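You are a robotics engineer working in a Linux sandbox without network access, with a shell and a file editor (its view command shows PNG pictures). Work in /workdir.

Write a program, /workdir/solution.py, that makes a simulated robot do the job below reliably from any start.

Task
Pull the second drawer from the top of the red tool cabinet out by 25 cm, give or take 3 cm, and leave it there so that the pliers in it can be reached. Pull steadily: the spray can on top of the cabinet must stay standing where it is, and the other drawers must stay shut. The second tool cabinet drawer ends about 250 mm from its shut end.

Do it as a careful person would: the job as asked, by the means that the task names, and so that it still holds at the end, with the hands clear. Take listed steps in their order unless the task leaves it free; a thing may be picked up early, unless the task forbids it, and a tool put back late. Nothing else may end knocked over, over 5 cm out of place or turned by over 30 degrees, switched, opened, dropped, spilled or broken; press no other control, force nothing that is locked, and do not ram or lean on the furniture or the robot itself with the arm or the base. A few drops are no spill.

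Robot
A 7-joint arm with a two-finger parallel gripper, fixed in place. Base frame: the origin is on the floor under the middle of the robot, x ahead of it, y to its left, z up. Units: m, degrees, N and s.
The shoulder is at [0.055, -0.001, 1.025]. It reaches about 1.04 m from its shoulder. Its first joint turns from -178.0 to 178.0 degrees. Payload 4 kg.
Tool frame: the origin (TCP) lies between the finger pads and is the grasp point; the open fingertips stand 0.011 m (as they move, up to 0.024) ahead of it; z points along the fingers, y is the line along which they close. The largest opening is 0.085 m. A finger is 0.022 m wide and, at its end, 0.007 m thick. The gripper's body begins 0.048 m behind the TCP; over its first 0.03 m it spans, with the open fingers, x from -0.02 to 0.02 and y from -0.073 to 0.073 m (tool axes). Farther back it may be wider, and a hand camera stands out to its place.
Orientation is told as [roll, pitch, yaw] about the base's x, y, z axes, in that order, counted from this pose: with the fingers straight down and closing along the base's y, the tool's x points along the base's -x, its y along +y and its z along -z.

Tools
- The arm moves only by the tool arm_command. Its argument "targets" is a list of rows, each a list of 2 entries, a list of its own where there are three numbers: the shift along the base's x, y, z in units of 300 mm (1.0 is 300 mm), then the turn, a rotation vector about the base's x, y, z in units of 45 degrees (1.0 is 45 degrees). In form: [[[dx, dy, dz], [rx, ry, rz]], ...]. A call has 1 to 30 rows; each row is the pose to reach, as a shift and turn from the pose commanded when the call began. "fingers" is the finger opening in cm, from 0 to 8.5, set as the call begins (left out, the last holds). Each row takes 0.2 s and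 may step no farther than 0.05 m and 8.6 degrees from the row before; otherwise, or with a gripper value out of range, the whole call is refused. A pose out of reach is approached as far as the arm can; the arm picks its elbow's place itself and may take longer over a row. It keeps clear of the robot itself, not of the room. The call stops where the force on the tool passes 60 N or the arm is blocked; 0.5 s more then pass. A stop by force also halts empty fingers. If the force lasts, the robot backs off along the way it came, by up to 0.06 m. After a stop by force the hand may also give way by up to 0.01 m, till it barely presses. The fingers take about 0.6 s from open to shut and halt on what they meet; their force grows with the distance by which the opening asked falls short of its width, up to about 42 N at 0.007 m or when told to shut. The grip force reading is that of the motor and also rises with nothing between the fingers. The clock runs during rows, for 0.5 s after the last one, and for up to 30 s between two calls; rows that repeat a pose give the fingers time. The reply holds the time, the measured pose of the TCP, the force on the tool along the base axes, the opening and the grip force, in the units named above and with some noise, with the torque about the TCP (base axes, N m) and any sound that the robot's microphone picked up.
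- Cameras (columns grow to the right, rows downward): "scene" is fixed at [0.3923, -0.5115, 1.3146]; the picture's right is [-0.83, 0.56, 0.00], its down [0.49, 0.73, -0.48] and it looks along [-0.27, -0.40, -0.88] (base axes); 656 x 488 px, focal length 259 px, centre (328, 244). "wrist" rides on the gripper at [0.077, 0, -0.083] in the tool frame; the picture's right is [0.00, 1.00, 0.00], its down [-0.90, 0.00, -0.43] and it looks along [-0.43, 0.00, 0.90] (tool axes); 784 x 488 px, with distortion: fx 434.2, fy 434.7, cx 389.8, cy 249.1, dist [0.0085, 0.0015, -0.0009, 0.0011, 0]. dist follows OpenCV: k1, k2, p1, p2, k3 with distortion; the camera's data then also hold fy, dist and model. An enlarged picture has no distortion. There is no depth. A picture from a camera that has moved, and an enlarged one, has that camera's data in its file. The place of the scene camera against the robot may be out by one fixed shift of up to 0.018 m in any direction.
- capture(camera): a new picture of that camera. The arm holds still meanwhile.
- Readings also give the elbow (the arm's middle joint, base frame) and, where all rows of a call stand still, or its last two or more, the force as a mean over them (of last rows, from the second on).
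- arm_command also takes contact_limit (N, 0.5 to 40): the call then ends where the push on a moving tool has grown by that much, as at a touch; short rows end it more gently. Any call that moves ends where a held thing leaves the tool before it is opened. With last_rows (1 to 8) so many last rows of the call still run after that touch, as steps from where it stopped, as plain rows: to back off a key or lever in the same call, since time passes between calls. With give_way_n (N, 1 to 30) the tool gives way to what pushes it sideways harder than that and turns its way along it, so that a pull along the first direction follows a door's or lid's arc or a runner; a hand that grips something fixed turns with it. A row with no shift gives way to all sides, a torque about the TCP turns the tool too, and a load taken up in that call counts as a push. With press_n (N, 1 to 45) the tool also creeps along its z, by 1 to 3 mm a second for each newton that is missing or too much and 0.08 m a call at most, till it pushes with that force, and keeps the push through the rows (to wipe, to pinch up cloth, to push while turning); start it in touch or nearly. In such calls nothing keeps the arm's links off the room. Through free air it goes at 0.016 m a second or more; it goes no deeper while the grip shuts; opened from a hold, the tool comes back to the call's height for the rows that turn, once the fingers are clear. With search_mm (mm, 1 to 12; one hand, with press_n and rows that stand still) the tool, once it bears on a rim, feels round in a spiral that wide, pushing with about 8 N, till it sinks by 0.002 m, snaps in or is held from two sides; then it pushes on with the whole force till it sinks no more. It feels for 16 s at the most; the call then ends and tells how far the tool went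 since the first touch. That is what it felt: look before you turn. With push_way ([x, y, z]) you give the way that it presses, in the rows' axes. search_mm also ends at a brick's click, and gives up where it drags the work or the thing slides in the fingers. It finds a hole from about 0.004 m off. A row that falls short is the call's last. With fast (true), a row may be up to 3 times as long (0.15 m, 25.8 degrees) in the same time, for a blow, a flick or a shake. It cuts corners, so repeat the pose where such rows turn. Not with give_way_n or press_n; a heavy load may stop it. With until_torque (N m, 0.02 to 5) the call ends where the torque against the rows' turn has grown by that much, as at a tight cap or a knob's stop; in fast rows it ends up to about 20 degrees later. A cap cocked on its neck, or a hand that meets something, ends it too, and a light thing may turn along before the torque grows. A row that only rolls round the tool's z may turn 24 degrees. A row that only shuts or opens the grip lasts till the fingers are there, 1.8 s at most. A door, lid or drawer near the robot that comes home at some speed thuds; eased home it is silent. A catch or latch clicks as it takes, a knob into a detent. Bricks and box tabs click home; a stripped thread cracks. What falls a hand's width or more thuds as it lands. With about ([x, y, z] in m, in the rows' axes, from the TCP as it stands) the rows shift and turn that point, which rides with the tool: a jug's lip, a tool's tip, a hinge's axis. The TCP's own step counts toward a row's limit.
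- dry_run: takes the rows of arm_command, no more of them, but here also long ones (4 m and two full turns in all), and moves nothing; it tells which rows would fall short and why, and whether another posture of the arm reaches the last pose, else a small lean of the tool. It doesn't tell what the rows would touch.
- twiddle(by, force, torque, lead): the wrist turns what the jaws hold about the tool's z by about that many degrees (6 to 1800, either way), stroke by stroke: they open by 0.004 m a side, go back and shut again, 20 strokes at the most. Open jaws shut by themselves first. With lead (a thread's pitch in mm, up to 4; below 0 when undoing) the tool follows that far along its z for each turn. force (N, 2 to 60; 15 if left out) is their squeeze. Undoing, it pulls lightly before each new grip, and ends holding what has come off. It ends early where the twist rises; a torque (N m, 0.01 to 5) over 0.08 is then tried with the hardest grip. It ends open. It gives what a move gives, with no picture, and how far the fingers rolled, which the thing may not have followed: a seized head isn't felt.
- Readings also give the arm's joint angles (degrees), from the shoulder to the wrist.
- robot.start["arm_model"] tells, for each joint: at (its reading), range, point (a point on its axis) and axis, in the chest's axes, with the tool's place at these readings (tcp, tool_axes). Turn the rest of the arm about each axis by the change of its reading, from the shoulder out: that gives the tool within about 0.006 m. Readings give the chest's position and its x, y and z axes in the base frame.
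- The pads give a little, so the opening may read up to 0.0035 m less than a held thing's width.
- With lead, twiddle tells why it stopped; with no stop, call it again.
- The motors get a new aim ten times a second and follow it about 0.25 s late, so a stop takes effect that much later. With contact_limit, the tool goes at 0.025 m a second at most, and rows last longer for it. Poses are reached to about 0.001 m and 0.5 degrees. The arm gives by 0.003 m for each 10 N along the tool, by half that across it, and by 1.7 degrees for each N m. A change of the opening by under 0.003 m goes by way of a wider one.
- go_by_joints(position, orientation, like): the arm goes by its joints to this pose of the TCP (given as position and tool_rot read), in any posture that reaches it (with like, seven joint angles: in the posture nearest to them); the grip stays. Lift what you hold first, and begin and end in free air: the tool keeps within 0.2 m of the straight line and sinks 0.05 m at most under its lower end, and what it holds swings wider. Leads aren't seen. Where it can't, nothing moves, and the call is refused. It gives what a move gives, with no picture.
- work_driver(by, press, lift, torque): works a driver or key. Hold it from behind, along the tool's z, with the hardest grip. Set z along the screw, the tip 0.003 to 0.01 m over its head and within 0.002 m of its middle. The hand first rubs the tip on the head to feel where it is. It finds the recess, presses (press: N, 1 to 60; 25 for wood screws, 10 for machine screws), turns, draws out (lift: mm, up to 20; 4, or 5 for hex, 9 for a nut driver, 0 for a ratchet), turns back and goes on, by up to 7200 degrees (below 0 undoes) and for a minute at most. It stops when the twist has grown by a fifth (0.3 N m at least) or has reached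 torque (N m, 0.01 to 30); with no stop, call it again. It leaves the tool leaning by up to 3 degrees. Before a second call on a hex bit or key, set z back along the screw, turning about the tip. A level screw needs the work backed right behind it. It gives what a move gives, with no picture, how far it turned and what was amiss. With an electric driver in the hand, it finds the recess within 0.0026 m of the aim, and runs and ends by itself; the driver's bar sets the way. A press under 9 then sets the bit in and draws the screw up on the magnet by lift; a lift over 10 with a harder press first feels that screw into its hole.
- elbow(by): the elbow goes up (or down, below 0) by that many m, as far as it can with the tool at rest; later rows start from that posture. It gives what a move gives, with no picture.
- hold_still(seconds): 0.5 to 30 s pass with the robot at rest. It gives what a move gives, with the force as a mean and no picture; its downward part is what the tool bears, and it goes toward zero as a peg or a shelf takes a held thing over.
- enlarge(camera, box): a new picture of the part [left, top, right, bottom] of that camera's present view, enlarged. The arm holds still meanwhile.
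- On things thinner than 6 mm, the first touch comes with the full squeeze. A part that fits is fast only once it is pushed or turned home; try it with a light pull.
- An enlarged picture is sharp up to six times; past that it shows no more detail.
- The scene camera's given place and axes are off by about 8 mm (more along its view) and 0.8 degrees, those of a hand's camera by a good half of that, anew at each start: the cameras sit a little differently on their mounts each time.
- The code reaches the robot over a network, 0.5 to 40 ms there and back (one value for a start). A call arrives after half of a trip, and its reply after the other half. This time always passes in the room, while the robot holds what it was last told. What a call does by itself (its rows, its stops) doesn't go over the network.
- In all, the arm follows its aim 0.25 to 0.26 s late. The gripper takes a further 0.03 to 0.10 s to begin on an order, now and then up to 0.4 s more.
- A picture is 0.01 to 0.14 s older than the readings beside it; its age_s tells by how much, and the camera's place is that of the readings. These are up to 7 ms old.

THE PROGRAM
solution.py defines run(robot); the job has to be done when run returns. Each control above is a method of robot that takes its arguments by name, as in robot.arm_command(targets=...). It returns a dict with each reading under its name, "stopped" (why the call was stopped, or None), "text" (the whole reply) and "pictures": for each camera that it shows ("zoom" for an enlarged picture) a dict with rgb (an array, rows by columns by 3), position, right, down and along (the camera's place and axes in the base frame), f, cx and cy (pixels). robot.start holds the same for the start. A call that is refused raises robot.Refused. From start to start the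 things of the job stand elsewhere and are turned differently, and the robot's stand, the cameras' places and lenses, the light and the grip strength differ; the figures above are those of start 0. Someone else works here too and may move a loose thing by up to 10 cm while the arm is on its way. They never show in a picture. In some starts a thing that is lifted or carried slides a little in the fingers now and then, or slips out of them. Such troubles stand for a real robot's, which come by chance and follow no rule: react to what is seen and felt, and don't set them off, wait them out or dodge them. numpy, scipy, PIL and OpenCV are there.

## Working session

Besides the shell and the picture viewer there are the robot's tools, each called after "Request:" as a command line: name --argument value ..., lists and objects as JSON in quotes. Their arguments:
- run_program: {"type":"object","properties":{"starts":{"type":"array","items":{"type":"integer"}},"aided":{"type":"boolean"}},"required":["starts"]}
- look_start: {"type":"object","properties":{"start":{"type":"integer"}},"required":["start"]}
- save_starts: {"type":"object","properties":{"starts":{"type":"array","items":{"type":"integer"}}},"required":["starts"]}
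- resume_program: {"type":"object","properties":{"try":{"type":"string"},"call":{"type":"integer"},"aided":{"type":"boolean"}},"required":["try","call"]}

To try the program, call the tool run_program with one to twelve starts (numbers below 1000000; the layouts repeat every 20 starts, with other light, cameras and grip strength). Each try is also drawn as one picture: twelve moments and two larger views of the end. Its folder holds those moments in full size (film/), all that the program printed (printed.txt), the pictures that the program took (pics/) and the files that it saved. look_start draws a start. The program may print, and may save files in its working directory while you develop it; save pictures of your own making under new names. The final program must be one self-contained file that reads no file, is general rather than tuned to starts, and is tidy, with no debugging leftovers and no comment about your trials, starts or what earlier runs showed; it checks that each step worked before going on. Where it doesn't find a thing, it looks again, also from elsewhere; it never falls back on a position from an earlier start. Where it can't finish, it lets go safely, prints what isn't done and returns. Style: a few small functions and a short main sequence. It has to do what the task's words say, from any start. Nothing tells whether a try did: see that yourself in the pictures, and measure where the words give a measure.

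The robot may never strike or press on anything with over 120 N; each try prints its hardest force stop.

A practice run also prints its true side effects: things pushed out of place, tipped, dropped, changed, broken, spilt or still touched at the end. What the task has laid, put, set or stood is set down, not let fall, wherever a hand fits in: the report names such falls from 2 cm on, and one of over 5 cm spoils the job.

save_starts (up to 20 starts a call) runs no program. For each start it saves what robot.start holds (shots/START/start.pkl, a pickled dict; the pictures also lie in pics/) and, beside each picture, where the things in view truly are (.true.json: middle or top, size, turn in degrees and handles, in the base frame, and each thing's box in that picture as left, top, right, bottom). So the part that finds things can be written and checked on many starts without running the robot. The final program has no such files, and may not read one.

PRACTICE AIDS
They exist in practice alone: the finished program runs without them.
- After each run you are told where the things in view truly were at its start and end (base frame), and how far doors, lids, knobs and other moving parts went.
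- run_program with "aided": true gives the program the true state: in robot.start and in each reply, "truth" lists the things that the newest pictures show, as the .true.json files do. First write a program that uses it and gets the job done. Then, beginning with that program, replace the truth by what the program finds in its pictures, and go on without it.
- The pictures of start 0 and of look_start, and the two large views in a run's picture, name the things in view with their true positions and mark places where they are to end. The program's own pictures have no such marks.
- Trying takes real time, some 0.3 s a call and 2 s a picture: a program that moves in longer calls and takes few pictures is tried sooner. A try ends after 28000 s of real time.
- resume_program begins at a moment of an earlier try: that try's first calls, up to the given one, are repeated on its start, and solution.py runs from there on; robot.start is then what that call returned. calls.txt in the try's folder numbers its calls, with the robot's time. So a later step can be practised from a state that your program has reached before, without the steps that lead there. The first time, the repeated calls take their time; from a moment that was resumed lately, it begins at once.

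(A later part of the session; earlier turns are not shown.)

Request:
run_program --starts '[140012,151233,162454,173675,184896,195117,216338,227559,238760,249981,261102,272323]'

```text
start 140012: the program ran to its end; ended at 61 s after 35 calls; force stops 0; side effects: none; picture: runs/027_start140012/film.png
truly, at the start (base frame, m): second tool cabinet drawer middle [0.369, -0.793, 0.779], slid to 0.0 (shut 0.0, open 0.375); spray can middle [0.151, -0.968, 1.049], turned -154.0 degrees
truly, at the end (base frame, m): second tool cabinet drawer middle [0.194, -0.618, 0.779], slid to 0.247 (shut 0.0, open 0.375); spray can middle [0.151, -0.968, 1.049], turned -154.0 degrees; pliers middle [0.241, -0.705, 0.766], turned -102.0 degrees
truly, parts that move: second tool cabinet drawer slides from 0 (shut) to 375 (open) mm: 0 at the start, 0 to 247 on the way, 247 at the end; top tool cabinet drawer slides from 0 (shut) to 375 (open) mm: 0 at the start, 0 to 0 on the way, 0 at the end; third tool cabinet drawer slides from 0 (shut) to 375 (open) mm: 0 at the start, 0 to 0 on the way, 0 at the end; fourth tool cabinet drawer slides from 0 (shut) to 375 (open) mm: 0 at the start, 0 to 0 on the way, 0 at the end; fifth tool cabinet drawer slides from 0 (shut) to 375 (open) mm: 0 at the start, 0 to 0 on the way, 0 at the end
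Done: the second drawer stands 249 mm out.

start 151233: the program ran to its end; ended at 62 s after 35 calls; force stops 0; side effects: none; picture: runs/027_start151233/film.png
truly, at the start (base frame, m): second tool cabinet drawer middle [0.368, -0.864, 0.779], slid to 0.0 (shut 0.0, open 0.375); spray can middle [0.233, -1.024, 1.049], turned -96.0 degrees
truly, at the end (base frame, m): second tool cabinet drawer middle [0.194, -0.689, 0.779], slid to 0.2472 (shut 0.0, open 0.375); spray can middle [0.233, -1.024, 1.049], turned -96.0 degrees; pliers middle [0.241, -0.776, 0.766], turned -102.0 degrees
truly, parts that move: second tool cabinet drawer slides from 0 (shut) to 375 (open) mm: 0 at the start, 0 to 247.2 on the way, 247.2 at the end; top tool cabinet drawer slides from 0 (shut) to 375 (open) mm: 0 at the start, 0 to 0 on the way, 0 at the end; third tool cabinet drawer slides from 0 (shut) to 375 (open) mm: 0 at the start, 0 to 0 on the way, 0 at the end; fourth tool cabinet drawer slides from 0 (shut) to 375 (open) mm: 0 at the start, 0 to 0 on the way, 0 at the end; fifth tool cabinet drawer slides from 0 (shut) to 375 (open) mm: 0 at the start, 0 to 0 on the way, 0 at the end
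Done: the second drawer stands 246 mm out.

start 162454: the program ran to its end; ended at 62 s after 35 calls; force stops 0; side effects: none; picture: runs/027_start162454/film.png
truly, at the start (base frame, m): second tool cabinet drawer middle [0.404, -0.828, 0.779], slid to 0.0 (shut 0.0, open 0.375); spray can middle [0.147, -0.957, 1.049], turned 66.0 degrees
truly, at the end (base frame, m): second tool cabinet drawer middle [0.229, -0.653, 0.779], slid to 0.2477 (shut 0.0, open 0.375); spray can middle [0.147, -0.957, 1.049], turned 66.0 degrees; pliers middle [0.276, -0.74, 0.766], turned -102.0 degrees
truly, parts that move: second tool cabinet drawer slides from 0 (shut) to 375 (open) mm: 0 at the start, 0 to 247.7 on the way, 247.7 at the end; top tool cabinet drawer slides from 0 (shut) to 375 (open) mm: 0 at the start, 0 to 0 on the way, 0 at the end; third tool cabinet drawer slides from 0 (shut) to 375 (open) mm: 0 at the start, 0 to 0 on the way, 0 at the end; fourth tool cabinet drawer slides from 0 (shut) to 375 (open) mm: 0 at the start, 0 to 0 on the way, 0 at the end; fifth tool cabinet drawer slides from 0 (shut) to 375 (open) mm: 0 at the start, 0 to 0 on the way, 0 at the end
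Done: the second drawer stands 247 mm out.

start 173675: the program ran to its end; ended at 62 s after 35 calls; force stops 0; side effects: none; picture: runs/027_start173675/film.png
truly, at the start (base frame, m): second tool cabinet drawer middle [0.404, -0.758, 0.779], slid to 0.0 (shut 0.0, open 0.375)
truly, at the end (base frame, m): second tool cabinet drawer middle [0.228, -0.581, 0.779], slid to 0.249 (shut 0.0, open 0.375); pliers middle [0.275, -0.669, 0.766], turned -102.0 degrees
truly, parts that move: second tool cabinet drawer slides from 0 (shut) to 375 (open) mm: 0 at the start, 0 to 249 on the way, 249 at the end; top tool cabinet drawer slides from 0 (shut) to 375 (open) mm: 0 at the start, 0 to 0 on the way, 0 at the end; third tool cabinet drawer slides from 0 (shut) to 375 (open) mm: 0 at the start, 0 to 0 on the way, 0 at the end; fourth tool cabinet drawer slides from 0 (shut) to 375 (open) mm: 0 at the start, 0 to 0 on the way, 0 at the end; fifth tool cabinet drawer slides from 0 (shut) to 375 (open) mm: 0 at the start, 0 to 0 on the way, 0 at the end
Done: the second drawer stands 249 mm out.

start 184896: the program ran to its end; ended at 61 s after 35 calls; force stops 0; side effects: none; picture: runs/027_start184896/film.png
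truly, at the start (base frame, m): second tool cabinet drawer middle [0.439, -0.793, 0.779], slid to 0.0 (shut 0.0, open 0.375); spray can middle [0.262, -0.933, 1.049], turned -7.0 degrees
truly, at the end (base frame, m): second tool cabinet drawer middle [0.264, -0.618, 0.779], slid to 0.2471 (shut 0.0, open 0.375); spray can middle [0.262, -0.933, 1.049], turned -7.0 degrees; pliers middle [0.312, -0.705, 0.766], turned -102.0 degrees
truly, parts that move: second tool cabinet drawer slides from 0 (shut) to 375 (open) mm: 0 at the start, 0 to 247.1 on the way, 247.1 at the end; top tool cabinet drawer slides from 0 (shut) to 375 (open) mm: 0 at the start, 0 to 0 on the way, 0 at the end; third tool cabinet drawer slides from 0 (shut) to 375 (open) mm: 0 at the start, 0 to 0 on the way, 0 at the end; fourth tool cabinet drawer slides from 0 (shut) to 375 (open) mm: 0 at the start, 0 to 0 on the way, 0 at the end; fifth tool cabinet drawer slides from 0 (shut) to 375 (open) mm: 0 at the start, 0 to 0 on the way, 0 at the end
Done: the second drawer stands 250 mm out.

start 195117: the program ran to its end; ended at 61 s after 35 calls; force stops 0; side effects: none; picture: runs/027_start195117/film.png
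truly, at the start (base frame, m): second tool cabinet drawer middle [0.404, -0.828, 0.779], slid to 0.0 (shut 0.0, open 0.375); spray can middle [0.192, -0.975, 1.049], turned 169.0 degrees
truly, at the end (base frame, m): second tool cabinet drawer middle [0.229, -0.653, 0.779], slid to 0.2471 (shut 0.0, open 0.375); spray can middle [0.192, -0.975, 1.049], turned 169.0 degrees; pliers middle [0.276, -0.741, 0.766], turned -102.0 degrees
truly, parts that move: second tool cabinet drawer slides from 0 (shut) to 375 (open) mm: 0 at the start, 0 to 247.1 on the way, 247.1 at the end; top tool cabinet drawer slides from 0 (shut) to 375 (open) mm: 0 at the start, 0 to 0 on the way, 0 at the end; third tool cabinet drawer slides from 0 (shut) to 375 (open) mm: 0 at the start, 0 to 0 on the way, 0 at the end; fourth tool cabinet drawer slides from 0 (shut) to 375 (open) mm: 0 at the start, 0 to 0 on the way, 0 at the end; fifth tool cabinet drawer slides from 0 (shut) to 375 (open) mm: 0 at the start, 0 to 0 on the way, 0 at the end
Done: the second drawer stands 247 mm out.

start 216338: the program ran to its end; ended at 67 s after 41 calls; force stops 0; side effects: none; picture: runs/027_start216338/film.png
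truly, at the start (base frame, m): second tool cabinet drawer middle [0.404, -0.828, 0.779], slid to 0.0 (shut 0.0, open 0.375); spray can middle [0.3, -0.951, 1.049], turned -165.0 degrees
truly, at the end (base frame, m): second tool cabinet drawer middle [0.229, -0.653, 0.779], slid to 0.2472 (shut 0.0, open 0.375); spray can middle [0.3, -0.951, 1.049], turned -165.0 degrees; pliers middle [0.276, -0.741, 0.766], turned -102.0 degrees
truly, parts that move: second tool cabinet drawer slides from 0 (shut) to 375 (open) mm: 0 at the start, 0 to 247.2 on the way, 247.2 at the end; top tool cabinet drawer slides from 0 (shut) to 375 (open) mm: 0 at the start, 0 to 0 on the way, 0 at the end; third tool cabinet drawer slides from 0 (shut) to 375 (open) mm: 0 at the start, 0 to 0 on the way, 0 at the end; fourth tool cabinet drawer slides from 0 (shut) to 375 (open) mm: 0 at the start, 0 to 0 on the way, 0 at the end; fifth tool cabinet drawer slides from 0 (shut) to 375 (open) mm: 0 at the start, 0 to 0 on the way, 0 at the end
Done: the second drawer stands 250 mm out.

start 227559: the program ran to its end; ended at 66 s after 41 calls; force stops 0; side effects: none; picture: runs/027_start227559/film.png
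truly, at the start (base frame, m): second tool cabinet drawer middle [0.333, -0.828, 0.779], slid to 0.0 (shut 0.0, open 0.375); spray can middle [0.108, -0.927, 1.049], turned -176.0 degrees
truly, at the end (base frame, m): second tool cabinet drawer middle [0.158, -0.653, 0.779], slid to 0.2472 (shut 0.0, open 0.375); spray can middle [0.108, -0.927, 1.049], turned -176.0 degrees; pliers middle [0.206, -0.741, 0.766], turned -102.0 degrees
truly, parts that move: second tool cabinet drawer slides from 0 (shut) to 375 (open) mm: 0 at the start, 0 to 247.2 on the way, 247.2 at the end; top tool cabinet drawer slides from 0 (shut) to 375 (open) mm: 0 at the start, 0 to 0 on the way, 0 at the end; third tool cabinet drawer slides from 0 (shut) to 375 (open) mm: 0 at the start, 0 to 0 on the way, 0 at the end; fourth tool cabinet drawer slides from 0 (shut) to 375 (open) mm: 0 at the start, 0 to 0 on the way, 0 at the end; fifth tool cabinet drawer slides from 0 (shut) to 375 (open) mm: 0 at the start, 0 to 0 on the way, 0 at the end
Done: the second drawer stands 248 mm out.

start 238760: the program ran to its end; ended at 55 s after 29 calls; force stops 0; side effects: none; picture: runs/027_start238760/film.png
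truly, at the start (base frame, m): second tool cabinet drawer middle [0.333, -0.828, 0.779], slid to 0.0 (shut 0.0, open 0.375); spray can middle [0.172, -1.016, 1.049], turned -12.0 degrees
truly, at the end (base frame, m): second tool cabinet drawer middle [0.158, -0.653, 0.779], slid to 0.2482 (shut 0.0, open 0.375); spray can middle [0.172, -1.016, 1.049], turned -12.0 degrees; pliers middle [0.205, -0.74, 0.766], turned -102.0 degrees
truly, parts that move: second tool cabinet drawer slides from 0 (shut) to 375 (open) mm: 0 at the start, 0 to 248.2 on the way, 248.2 at the end; top tool cabinet drawer slides from 0 (shut) to 375 (open) mm: 0 at the start, 0 to 0 on the way, 0 at the end; third tool cabinet drawer slides from 0 (shut) to 375 (open) mm: 0 at the start, 0 to 0 on the way, 0 at the end; fourth tool cabinet drawer slides from 0 (shut) to 375 (open) mm: 0 at the start, 0 to 0 on the way, 0 at the end; fifth tool cabinet drawer slides from 0 (shut) to 375 (open) mm: 0 at the start, 0 to 0 on the way, 0 at the end
Done: the second drawer stands 247 mm out.

start 249981: the program ran to its end; ended at 63 s after 35 calls; force stops 0; side effects: none; picture: runs/027_start249981/film.png
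truly, at the start (base frame, m): second tool cabinet drawer middle [0.475, -0.828, 0.779], slid to 0.0 (shut 0.0, open 0.375)
truly, at the end (base frame, m): second tool cabinet drawer middle [0.299, -0.653, 0.779], slid to 0.2478 (shut 0.0, open 0.375); spray can middle [0.392, -0.984, 1.049], turned -63.0 degrees; pliers middle [0.347, -0.74, 0.766], turned -102.0 degrees
truly, parts that move: second tool cabinet drawer slides from 0 (shut) to 375 (open) mm: 0 at the start, 0 to 247.8 on the way, 247.8 at the end; top tool cabinet drawer slides from 0 (shut) to 375 (open) mm: 0 at the start, 0 to 0 on the way, 0 at the end; third tool cabinet drawer slides from 0 (shut) to 375 (open) mm: 0 at the start, 0 to 0 on the way, 0 at the end; fourth tool cabinet drawer slides from 0 (shut) to 375 (open) mm: 0 at the start, 0 to 0 on the way, 0 at the end; fifth tool cabinet drawer slides from 0 (shut) to 375 (open) mm: 0 at the start, 0 to 0 on the way, 0 at the end
Done: the second drawer stands 249 mm out.

start 261102: the program ran to its end; ended at 62 s after 35 calls; force stops 0; side effects: none; picture: runs/027_start261102/film.png
truly, at the start (base frame, m): second tool cabinet drawer middle [0.368, -0.793, 0.779], slid to 0.0 (shut 0.0, open 0.375); spray can middle [0.145, -0.958, 1.049], turned -78.0 degrees
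truly, at the end (base frame, m): second tool cabinet drawer middle [0.194, -0.618, 0.779], slid to 0.247 (shut 0.0, open 0.375); spray can middle [0.145, -0.958, 1.049], turned -78.0 degrees; pliers middle [0.241, -0.705, 0.766], turned -102.0 degrees
truly, parts that move: second tool cabinet drawer slides from 0 (shut) to 375 (open) mm: 0 at the start, 0 to 247 on the way, 247 at the end; top tool cabinet drawer slides from 0 (shut) to 375 (open) mm: 0 at the start, 0 to 0 on the way, 0 at the end; third tool cabinet drawer slides from 0 (shut) to 375 (open) mm: 0 at the start, 0 to 0 on the way, 0 at the end; fourth tool cabinet drawer slides from 0 (shut) to 375 (open) mm: 0 at the start, 0 to 0 on the way, 0 at the end; fifth tool cabinet drawer slides from 0 (shut) to 375 (open) mm: 0 at the start, 0 to 0 on the way, 0 at the end
Done: the second drawer stands 247 mm out.

start 272323: the program ran to its end; ended at 61 s after 35 calls; force stops 0; side effects: none; picture: runs/027_start272323/film.png
truly, at the start (base frame, m): second tool cabinet drawer middle [0.404, -0.828, 0.779], slid to 0.0 (shut 0.0, open 0.375); spray can middle [0.228, -1.037, 1.049], turned -173.0 degrees
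truly, at the end (base frame, m): second tool cabinet drawer middle [0.23, -0.655, 0.779], slid to 0.2456 (shut 0.0, open 0.375); spray can middle [0.228, -1.037, 1.049], turned -173.0 degrees; pliers middle [0.277, -0.742, 0.766], turned -102.0 degrees
truly, parts that move: second tool cabinet drawer slides from 0 (shut) to 375 (open) mm: 0 at the start, 0 to 245.6 on the way, 245.6 at the end; top tool cabinet drawer slides from 0 (shut) to 375 (open) mm: 0 at the start, 0 to 0 on the way, 0 at the end; third tool cabinet drawer slides from 0 (shut) to 375 (open) mm: 0 at the start, 0 to 0 on the way, 0 at the end; fourth tool cabinet drawer slides from 0 (shut) to 375 (open) mm: 0 at the start, 0 to 0 on the way, 0 at the end; fifth tool cabinet drawer slides from 0 (shut) to 375 (open) mm: 0 at the start, 0 to 0 on the way, 0 at the end
Done: the second drawer stands 248 mm out.
```

Request:
run_program --starts '[383544,394765,405986,417107,428328,439549,450770,461991,573113,584334,595558,606776]'

```text
start 383544: the program ran to its end; ended at 65 s after 41 calls; force stops 0; side effects: none; picture: runs/028_start383544/film.png
truly, at the start (base frame, m): second tool cabinet drawer middle [0.368, -0.864, 0.779], slid to 0.0 (shut 0.0, open 0.375); spray can middle [0.145, -1.051, 1.049], turned -144.0 degrees
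truly, at the end (base frame, m): second tool cabinet drawer middle [0.195, -0.69, 0.779], slid to 0.2455 (shut 0.0, open 0.375); spray can middle [0.145, -1.051, 1.049], turned -144.0 degrees; pliers middle [0.242, -0.777, 0.766], turned -102.0 degrees
truly, parts that move: second tool cabinet drawer slides from 0 (shut) to 375 (open) mm: 0 at the start, 0 to 245.5 on the way, 245.5 at the end; top tool cabinet drawer slides from 0 (shut) to 375 (open) mm: 0 at the start, 0 to 0 on the way, 0 at the end; third tool cabinet drawer slides from 0 (shut) to 375 (open) mm: 0 at the start, 0 to 0 on the way, 0 at the end; fourth tool cabinet drawer slides from 0 (shut) to 375 (open) mm: 0 at the start, 0 to 0 on the way, 0 at the end; fifth tool cabinet drawer slides from 0 (shut) to 375 (open) mm: 0 at the start, 0 to 0 on the way, 0 at the end
Done: the second drawer stands 246 mm out.

start 394765: the program ran to its end; ended at 60 s after 35 calls; force stops 0; side effects: none; picture: runs/028_start394765/film.png
truly, at the start (base frame, m): second tool cabinet drawer middle [0.368, -0.864, 0.779], slid to 0.0 (shut 0.0, open 0.375); spray can middle [0.216, -1.044, 1.049], turned 153.0 degrees
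truly, at the end (base frame, m): second tool cabinet drawer middle [0.193, -0.688, 0.779], slid to 0.2477 (shut 0.0, open 0.375); spray can middle [0.216, -1.044, 1.049], turned 153.0 degrees; pliers middle [0.24, -0.776, 0.766], turned -102.0 degrees
truly, parts that move: second tool cabinet drawer slides from 0 (shut) to 375 (open) mm: 0 at the start, 0 to 247.7 on the way, 247.7 at the end; top tool cabinet drawer slides from 0 (shut) to 375 (open) mm: 0 at the start, 0 to 0 on the way, 0 at the end; third tool cabinet drawer slides from 0 (shut) to 375 (open) mm: 0 at the start, 0 to 0 on the way, 0 at the end; fourth tool cabinet drawer slides from 0 (shut) to 375 (open) mm: 0 at the start, 0 to 0 on the way, 0 at the end; fifth tool cabinet drawer slides from 0 (shut) to 375 (open) mm: 0 at the start, 0 to 0 on the way, 0 at the end
Done: the second drawer stands 245 mm out.

start 405986: the program ran to its end; ended at 55 s after 29 calls; force stops 0; side effects: none; picture: runs/028_start405986/film.png
truly, at the start (base frame, m): second tool cabinet drawer middle [0.439, -0.793, 0.779], slid to 0.0 (shut 0.0, open 0.375)
truly, at the end (base frame, m): second tool cabinet drawer middle [0.265, -0.618, 0.779], slid to 0.2468 (shut 0.0, open 0.375); pliers middle [0.312, -0.706, 0.766], turned -102.0 degrees
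truly, parts that move: second tool cabinet drawer slides from 0 (shut) to 375 (open) mm: 0 at the start, 0 to 246.8 on the way, 246.8 at the end; third tool cabinet drawer slides from 0 (shut) to 375 (open) mm: 0 at the start, 0 to 0 on the way, 0 at the end; top tool cabinet drawer slides from 0 (shut) to 375 (open) mm: 0 at the start, 0 to 0 on the way, 0 at the end; fourth tool cabinet drawer slides from 0 (shut) to 375 (open) mm: 0 at the start, 0 to 0 on the way, 0 at the end; fifth tool cabinet drawer slides from 0 (shut) to 375 (open) mm: 0 at the start, 0 to 0 on the way, 0 at the end
Done: the second drawer stands 248 mm out.

start 417107: the program ran to its end; ended at 62 s after 35 calls; force stops 0; side effects: none; picture: runs/028_start417107/film.png
truly, at the start (base frame, m): second tool cabinet drawer middle [0.404, -0.828, 0.779], slid to 0.0 (shut 0.0, open 0.375); spray can middle [0.337, -0.988, 1.049], turned 89.0 degrees
truly, at the end (base frame, m): second tool cabinet drawer middle [0.229, -0.653, 0.779], slid to 0.2478 (shut 0.0, open 0.375); spray can middle [0.337, -0.988, 1.049], turned 89.0 degrees; pliers middle [0.276, -0.74, 0.766], turned -102.0 degrees
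truly, parts that move: second tool cabinet drawer slides from 0 (shut) to 375 (open) mm: 0 at the start, 0 to 247.8 on the way, 247.8 at the end; top tool cabinet drawer slides from 0 (shut) to 375 (open) mm: 0 at the start, 0 to 0 on the way, 0 at the end; third tool cabinet drawer slides from 0 (shut) to 375 (open) mm: 0 at the start, 0 to 0 on the way, 0 at the end; fourth tool cabinet drawer slides from 0 (shut) to 375 (open) mm: 0 at the start, 0 to 0 on the way, 0 at the end; fifth tool cabinet drawer slides from 0 (shut) to 375 (open) mm: 0 at the start, 0 to 0 on the way, 0 at the end
Done: the second drawer stands 247 mm out.

start 428328: the program ran to its end; ended at 66 s after 41 calls; force stops 0; side effects: none; picture: runs/028_start428328/film.png
truly, at the start (base frame, m): second tool cabinet drawer middle [0.369, -0.864, 0.779], slid to 0.0 (shut 0.0, open 0.375); spray can middle [0.128, -0.986, 1.049], turned -31.0 degrees; right steel cupboard door middle [0.846, -0.227, 0.92], turned to 0.0 degrees (shut 0.0, open 105.0)
truly, at the end (base frame, m): second tool cabinet drawer middle [0.194, -0.689, 0.779], slid to 0.2466 (shut 0.0, open 0.375); spray can middle [0.128, -0.986, 1.049], turned -31.0 degrees; pliers middle [0.241, -0.776, 0.766], turned -102.0 degrees
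truly, parts that move: second tool cabinet drawer slides from 0 (shut) to 375 (open) mm: 0 at the start, 0 to 246.6 on the way, 246.6 at the end; right steel cupboard door turns from 0 (shut) to 105 (open) degrees: 0 at the start, 0 to 0 on the way, 0 at the end; top tool cabinet drawer slides from 0 (shut) to 375 (open) mm: 0 at the start, 0 to 0 on the way, 0 at the end; third tool cabinet drawer slides from 0 (shut) to 375 (open) mm: 0 at the start, 0 to 0 on the way, 0 at the end; fourth tool cabinet drawer slides from 0 (shut) to 375 (open) mm: 0 at the start, 0 to 0 on the way, 0 at the end; fifth tool cabinet drawer slides from 0 (shut) to 375 (open) mm: 0 at the start, 0 to 0 on the way, 0 at the end
Done: the second drawer stands 247 mm out.

start 439549: the program ran to its end; ended at 61 s after 35 calls; force stops 0; side effects: none; picture: runs/028_start439549/film.png
truly, at the start (base frame, m): second tool cabinet drawer middle [0.368, -0.864, 0.779], slid to 0.0 (shut 0.0, open 0.375); spray can middle [0.234, -0.957, 1.049], turned -176.0 degrees
truly, at the end (base frame, m): second tool cabinet drawer middle [0.194, -0.689, 0.779], slid to 0.2469 (shut 0.0, open 0.375); spray can middle [0.234, -0.957, 1.049], turned -176.0 degrees; pliers middle [0.241, -0.776, 0.766], turned -102.0 degrees
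truly, parts that move: second tool cabinet drawer slides from 0 (shut) to 375 (open) mm: 0 at the start, 0 to 246.9 on the way, 246.9 at the end; top tool cabinet drawer slides from 0 (shut) to 375 (open) mm: 0 at the start, 0 to 0 on the way, 0 at the end; third tool cabinet drawer slides from 0 (shut) to 375 (open) mm: 0 at the start, 0 to 0 on the way, 0 at the end; fourth tool cabinet drawer slides from 0 (shut) to 375 (open) mm: 0 at the start, 0 to 0 on the way, 0 at the end; fifth tool cabinet drawer slides from 0 (shut) to 375 (open) mm: 0 at the start, 0 to 0 on the way, 0 at the end
Done: the second drawer stands 249 mm out.

start 450770: the program ran to its end; ended at 61 s after 35 calls; force stops 0; side effects: none; picture: runs/028_start450770/film.png
truly, at the start (base frame, m): second tool cabinet drawer middle [0.404, -0.899, 0.779], slid to 0.0 (shut 0.0, open 0.375); spray can middle [0.275, -0.995, 1.049], turned -67.0 degrees
truly, at the end (base frame, m): second tool cabinet drawer middle [0.231, -0.726, 0.779], slid to 0.2445 (shut 0.0, open 0.375); spray can middle [0.275, -0.995, 1.049], turned -67.0 degrees; pliers middle [0.278, -0.813, 0.766], turned -102.0 degrees
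truly, parts that move: second tool cabinet drawer slides from 0 (shut) to 375 (open) mm: 0 at the start, 0 to 244.5 on the way, 244.5 at the end; top tool cabinet drawer slides from 0 (shut) to 375 (open) mm: 0 at the start, 0 to 0 on the way, 0 at the end; third tool cabinet drawer slides from 0 (shut) to 375 (open) mm: 0 at the start, 0 to 0 on the way, 0 at the end; fourth tool cabinet drawer slides from 0 (shut) to 375 (open) mm: 0 at the start, 0 to 0 on the way, 0 at the end; fifth tool cabinet drawer slides from 0 (shut) to 375 (open) mm: 0 at the start, 0 to 0 on the way, 0 at the end
Done: the second drawer stands 246 mm out.

start 461991: the program ran to its end; ended at 60 s after 35 calls; force stops 0; side effects: none; picture: runs/028_start461991/film.png
truly, at the start (base frame, m): second tool cabinet drawer middle [0.333, -0.828, 0.779], slid to 0.0 (shut 0.0, open 0.375); spray can middle [0.216, -0.959, 1.049], turned 111.0 degrees
truly, at the end (base frame, m): second tool cabinet drawer middle [0.158, -0.653, 0.779], slid to 0.2474 (shut 0.0, open 0.375); spray can middle [0.216, -0.959, 1.049], turned 111.0 degrees; pliers middle [0.205, -0.74, 0.766], turned -102.0 degrees
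truly, parts that move: second tool cabinet drawer slides from 0 (shut) to 375 (open) mm: 0 at the start, 0 to 247.4 on the way, 247.4 at the end; top tool cabinet drawer slides from 0 (shut) to 375 (open) mm: 0 at the start, 0 to 0 on the way, 0 at the end; third tool cabinet drawer slides from 0 (shut) to 375 (open) mm: 0 at the start, 0 to 0 on the way, 0 at the end; fourth tool cabinet drawer slides from 0 (shut) to 375 (open) mm: 0 at the start, 0 to 0 on the way, 0 at the end; fifth tool cabinet drawer slides from 0 (shut) to 375 (open) mm: 0 at the start, 0 to 0 on the way, 0 at the end
Done: the second drawer stands 249 mm out.

start 573113: the program ran to its end; ended at 61 s after 35 calls; force stops 0; side effects: none; picture: runs/028_start573113/film.png
truly, at the start (base frame, m): second tool cabinet drawer middle [0.369, -0.864, 0.779], slid to 0.0 (shut 0.0, open 0.375); spray can middle [0.233, -1.024, 1.049], turned -96.0 degrees
truly, at the end (base frame, m): second tool cabinet drawer middle [0.193, -0.688, 0.779], slid to 0.2478 (shut 0.0, open 0.375); spray can middle [0.233, -1.024, 1.049], turned -96.0 degrees; pliers middle [0.24, -0.776, 0.766], turned -102.0 degrees
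truly, parts that move: second tool cabinet drawer slides from 0 (shut) to 375 (open) mm: 0 at the start, 0 to 247.8 on the way, 247.8 at the end; top tool cabinet drawer slides from 0 (shut) to 375 (open) mm: 0 at the start, 0 to 0 on the way, 0 at the end; third tool cabinet drawer slides from 0 (shut) to 375 (open) mm: 0 at the start, 0 to 0 on the way, 0 at the end; fourth tool cabinet drawer slides from 0 (shut) to 375 (open) mm: 0 at the start, 0 to 0 on the way, 0 at the end; fifth tool cabinet drawer slides from 0 (shut) to 375 (open) mm: 0 at the start, 0 to 0 on the way, 0 at the end
Done: the second drawer stands 246 mm out.

start 584334: the program ran to its end; ended at 62 s after 35 calls; force stops 0; side effects: none; picture: runs/028_start584334/film.png
truly, at the start (base frame, m): second tool cabinet drawer middle [0.404, -0.828, 0.779], slid to 0.0 (shut 0.0, open 0.375); spray can middle [0.147, -0.957, 1.049], turned 66.0 degrees
truly, at the end (base frame, m): second tool cabinet drawer middle [0.229, -0.653, 0.779], slid to 0.2474 (shut 0.0, open 0.375); spray can middle [0.147, -0.957, 1.049], turned 66.0 degrees; pliers middle [0.276, -0.74, 0.766], turned -102.0 degrees
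truly, parts that move: second tool cabinet drawer slides from 0 (shut) to 375 (open) mm: 0 at the start, 0 to 247.4 on the way, 247.4 at the end; top tool cabinet drawer slides from 0 (shut) to 375 (open) mm: 0 at the start, 0 to 0 on the way, 0 at the end; third tool cabinet drawer slides from 0 (shut) to 375 (open) mm: 0 at the start, 0 to 0 on the way, 0 at the end; fourth tool cabinet drawer slides from 0 (shut) to 375 (open) mm: 0 at the start, 0 to 0 on the way, 0 at the end; fifth tool cabinet drawer slides from 0 (shut) to 375 (open) mm: 0 at the start, 0 to 0 on the way, 0 at the end
Done: the second drawer stands 246 mm out.

start 595558: the program ran to its end; ended at 61 s after 35 calls; force stops 0; side effects: none; picture: runs/028_start595558/film.png
truly, at the start (base frame, m): second tool cabinet drawer middle [0.404, -0.828, 0.779], slid to 0.0 (shut 0.0, open 0.375); spray can middle [0.301, -0.951, 1.049], turned -165.0 degrees
truly, at the end (base frame, m): second tool cabinet drawer middle [0.229, -0.653, 0.779], slid to 0.2475 (shut 0.0, open 0.375); spray can middle [0.301, -0.951, 1.049], turned -165.0 degrees; pliers middle [0.276, -0.74, 0.766], turned -102.0 degrees
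truly, parts that move: second tool cabinet drawer slides from 0 (shut) to 375 (open) mm: 0 at the start, 0 to 247.5 on the way, 247.5 at the end; top tool cabinet drawer slides from 0 (shut) to 375 (open) mm: 0 at the start, 0 to 0 on the way, 0 at the end; third tool cabinet drawer slides from 0 (shut) to 375 (open) mm: 0 at the start, 0 to 0 on the way, 0 at the end; fourth tool cabinet drawer slides from 0 (shut) to 375 (open) mm: 0 at the start, 0 to 0 on the way, 0 at the end; fifth tool cabinet drawer slides from 0 (shut) to 375 (open) mm: 0 at the start, 0 to 0 on the way, 0 at the end
Done: the second drawer stands 248 mm out.

start 606776: the program ran to its end; ended at 61 s after 35 calls; force stops 0; side effects: none; picture: runs/028_start606776/film.png
truly, at the start (base frame, m): second tool cabinet drawer middle [0.439, -0.793, 0.779], slid to 0.0 (shut 0.0, open 0.375); spray can middle [0.262, -0.933, 1.049], turned -7.0 degrees
truly, at the end (base frame, m): second tool cabinet drawer middle [0.264, -0.618, 0.779], slid to 0.2477 (shut 0.0, open 0.375); spray can middle [0.262, -0.933, 1.049], turned -7.0 degrees; pliers middle [0.311, -0.705, 0.766], turned -102.0 degrees
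truly, parts that move: second tool cabinet drawer slides from 0 (shut) to 375 (open) mm: 0 at the start, 0 to 247.7 on the way, 247.7 at the end; top tool cabinet drawer slides from 0 (shut) to 375 (open) mm: 0 at the start, 0 to 0 on the way, 0 at the end; third tool cabinet drawer slides from 0 (shut) to 375 (open) mm: 0 at the start, 0 to 0 on the way, 0 at the end; fourth tool cabinet drawer slides from 0 (shut) to 375 (open) mm: 0 at the start, 0 to 0 on the way, 0 at the end; fifth tool cabinet drawer slides from 0 (shut) to 375 (open) mm: 0 at the start, 0 to 0 on the way, 0 at the end
Done: the second drawer stands 246 mm out.
```

View /workdir/runs/028_start405986/film.png

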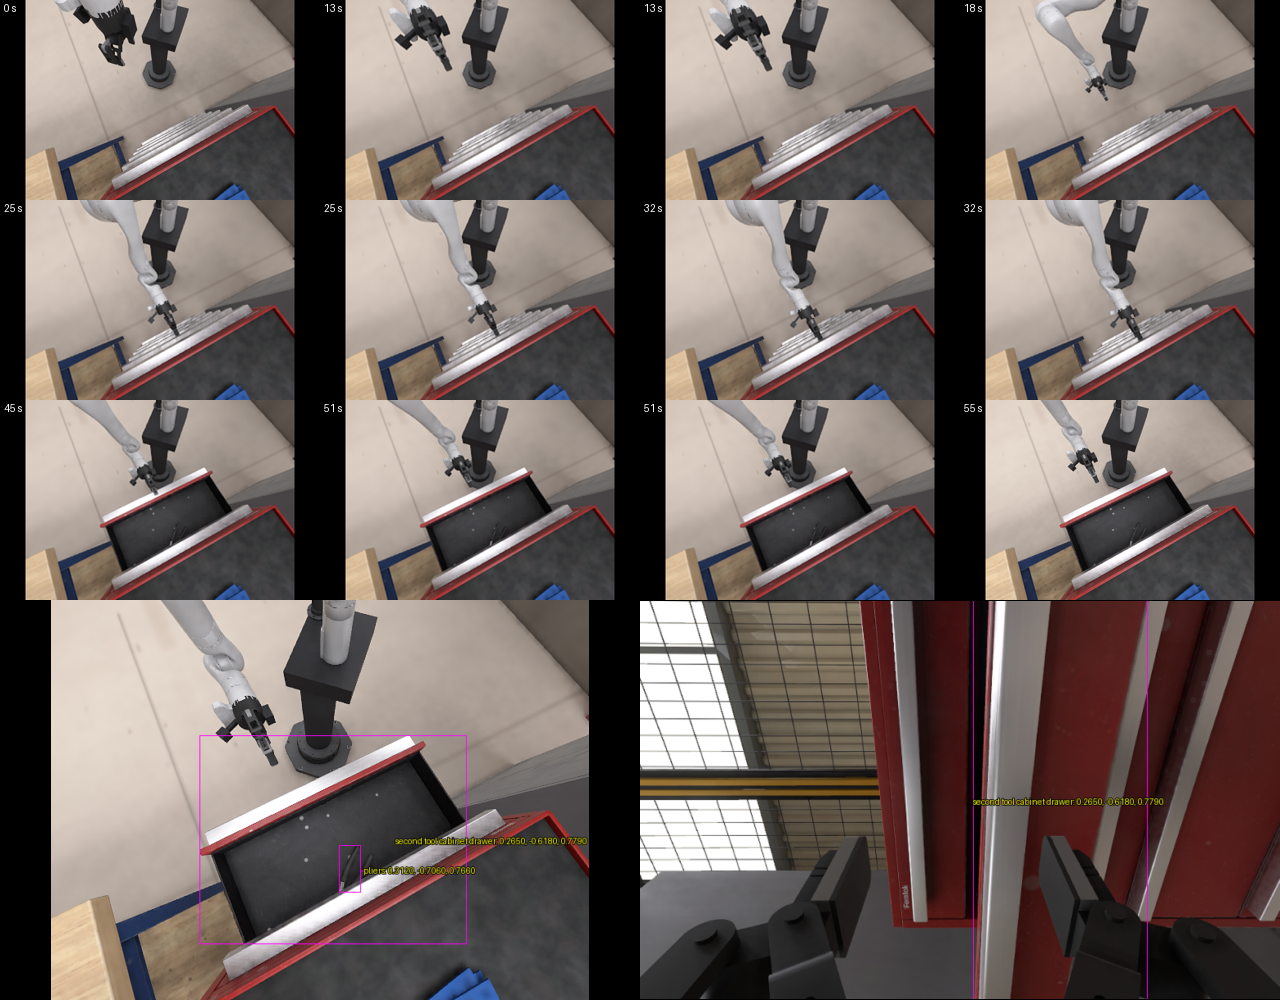

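```bash
cd /workdir && cmp solution.py runs/028_start606776/solution.py && cmp solution.py dev/v4.py && echo "final file is the tested one"; python -c "
print(len({int(r.split('start')[-1])%20 for r in __import__('glob').glob('runs/02[78]_*')}),'layouts covered')"
```

```text
final file is the tested one
20 layouts covered
```

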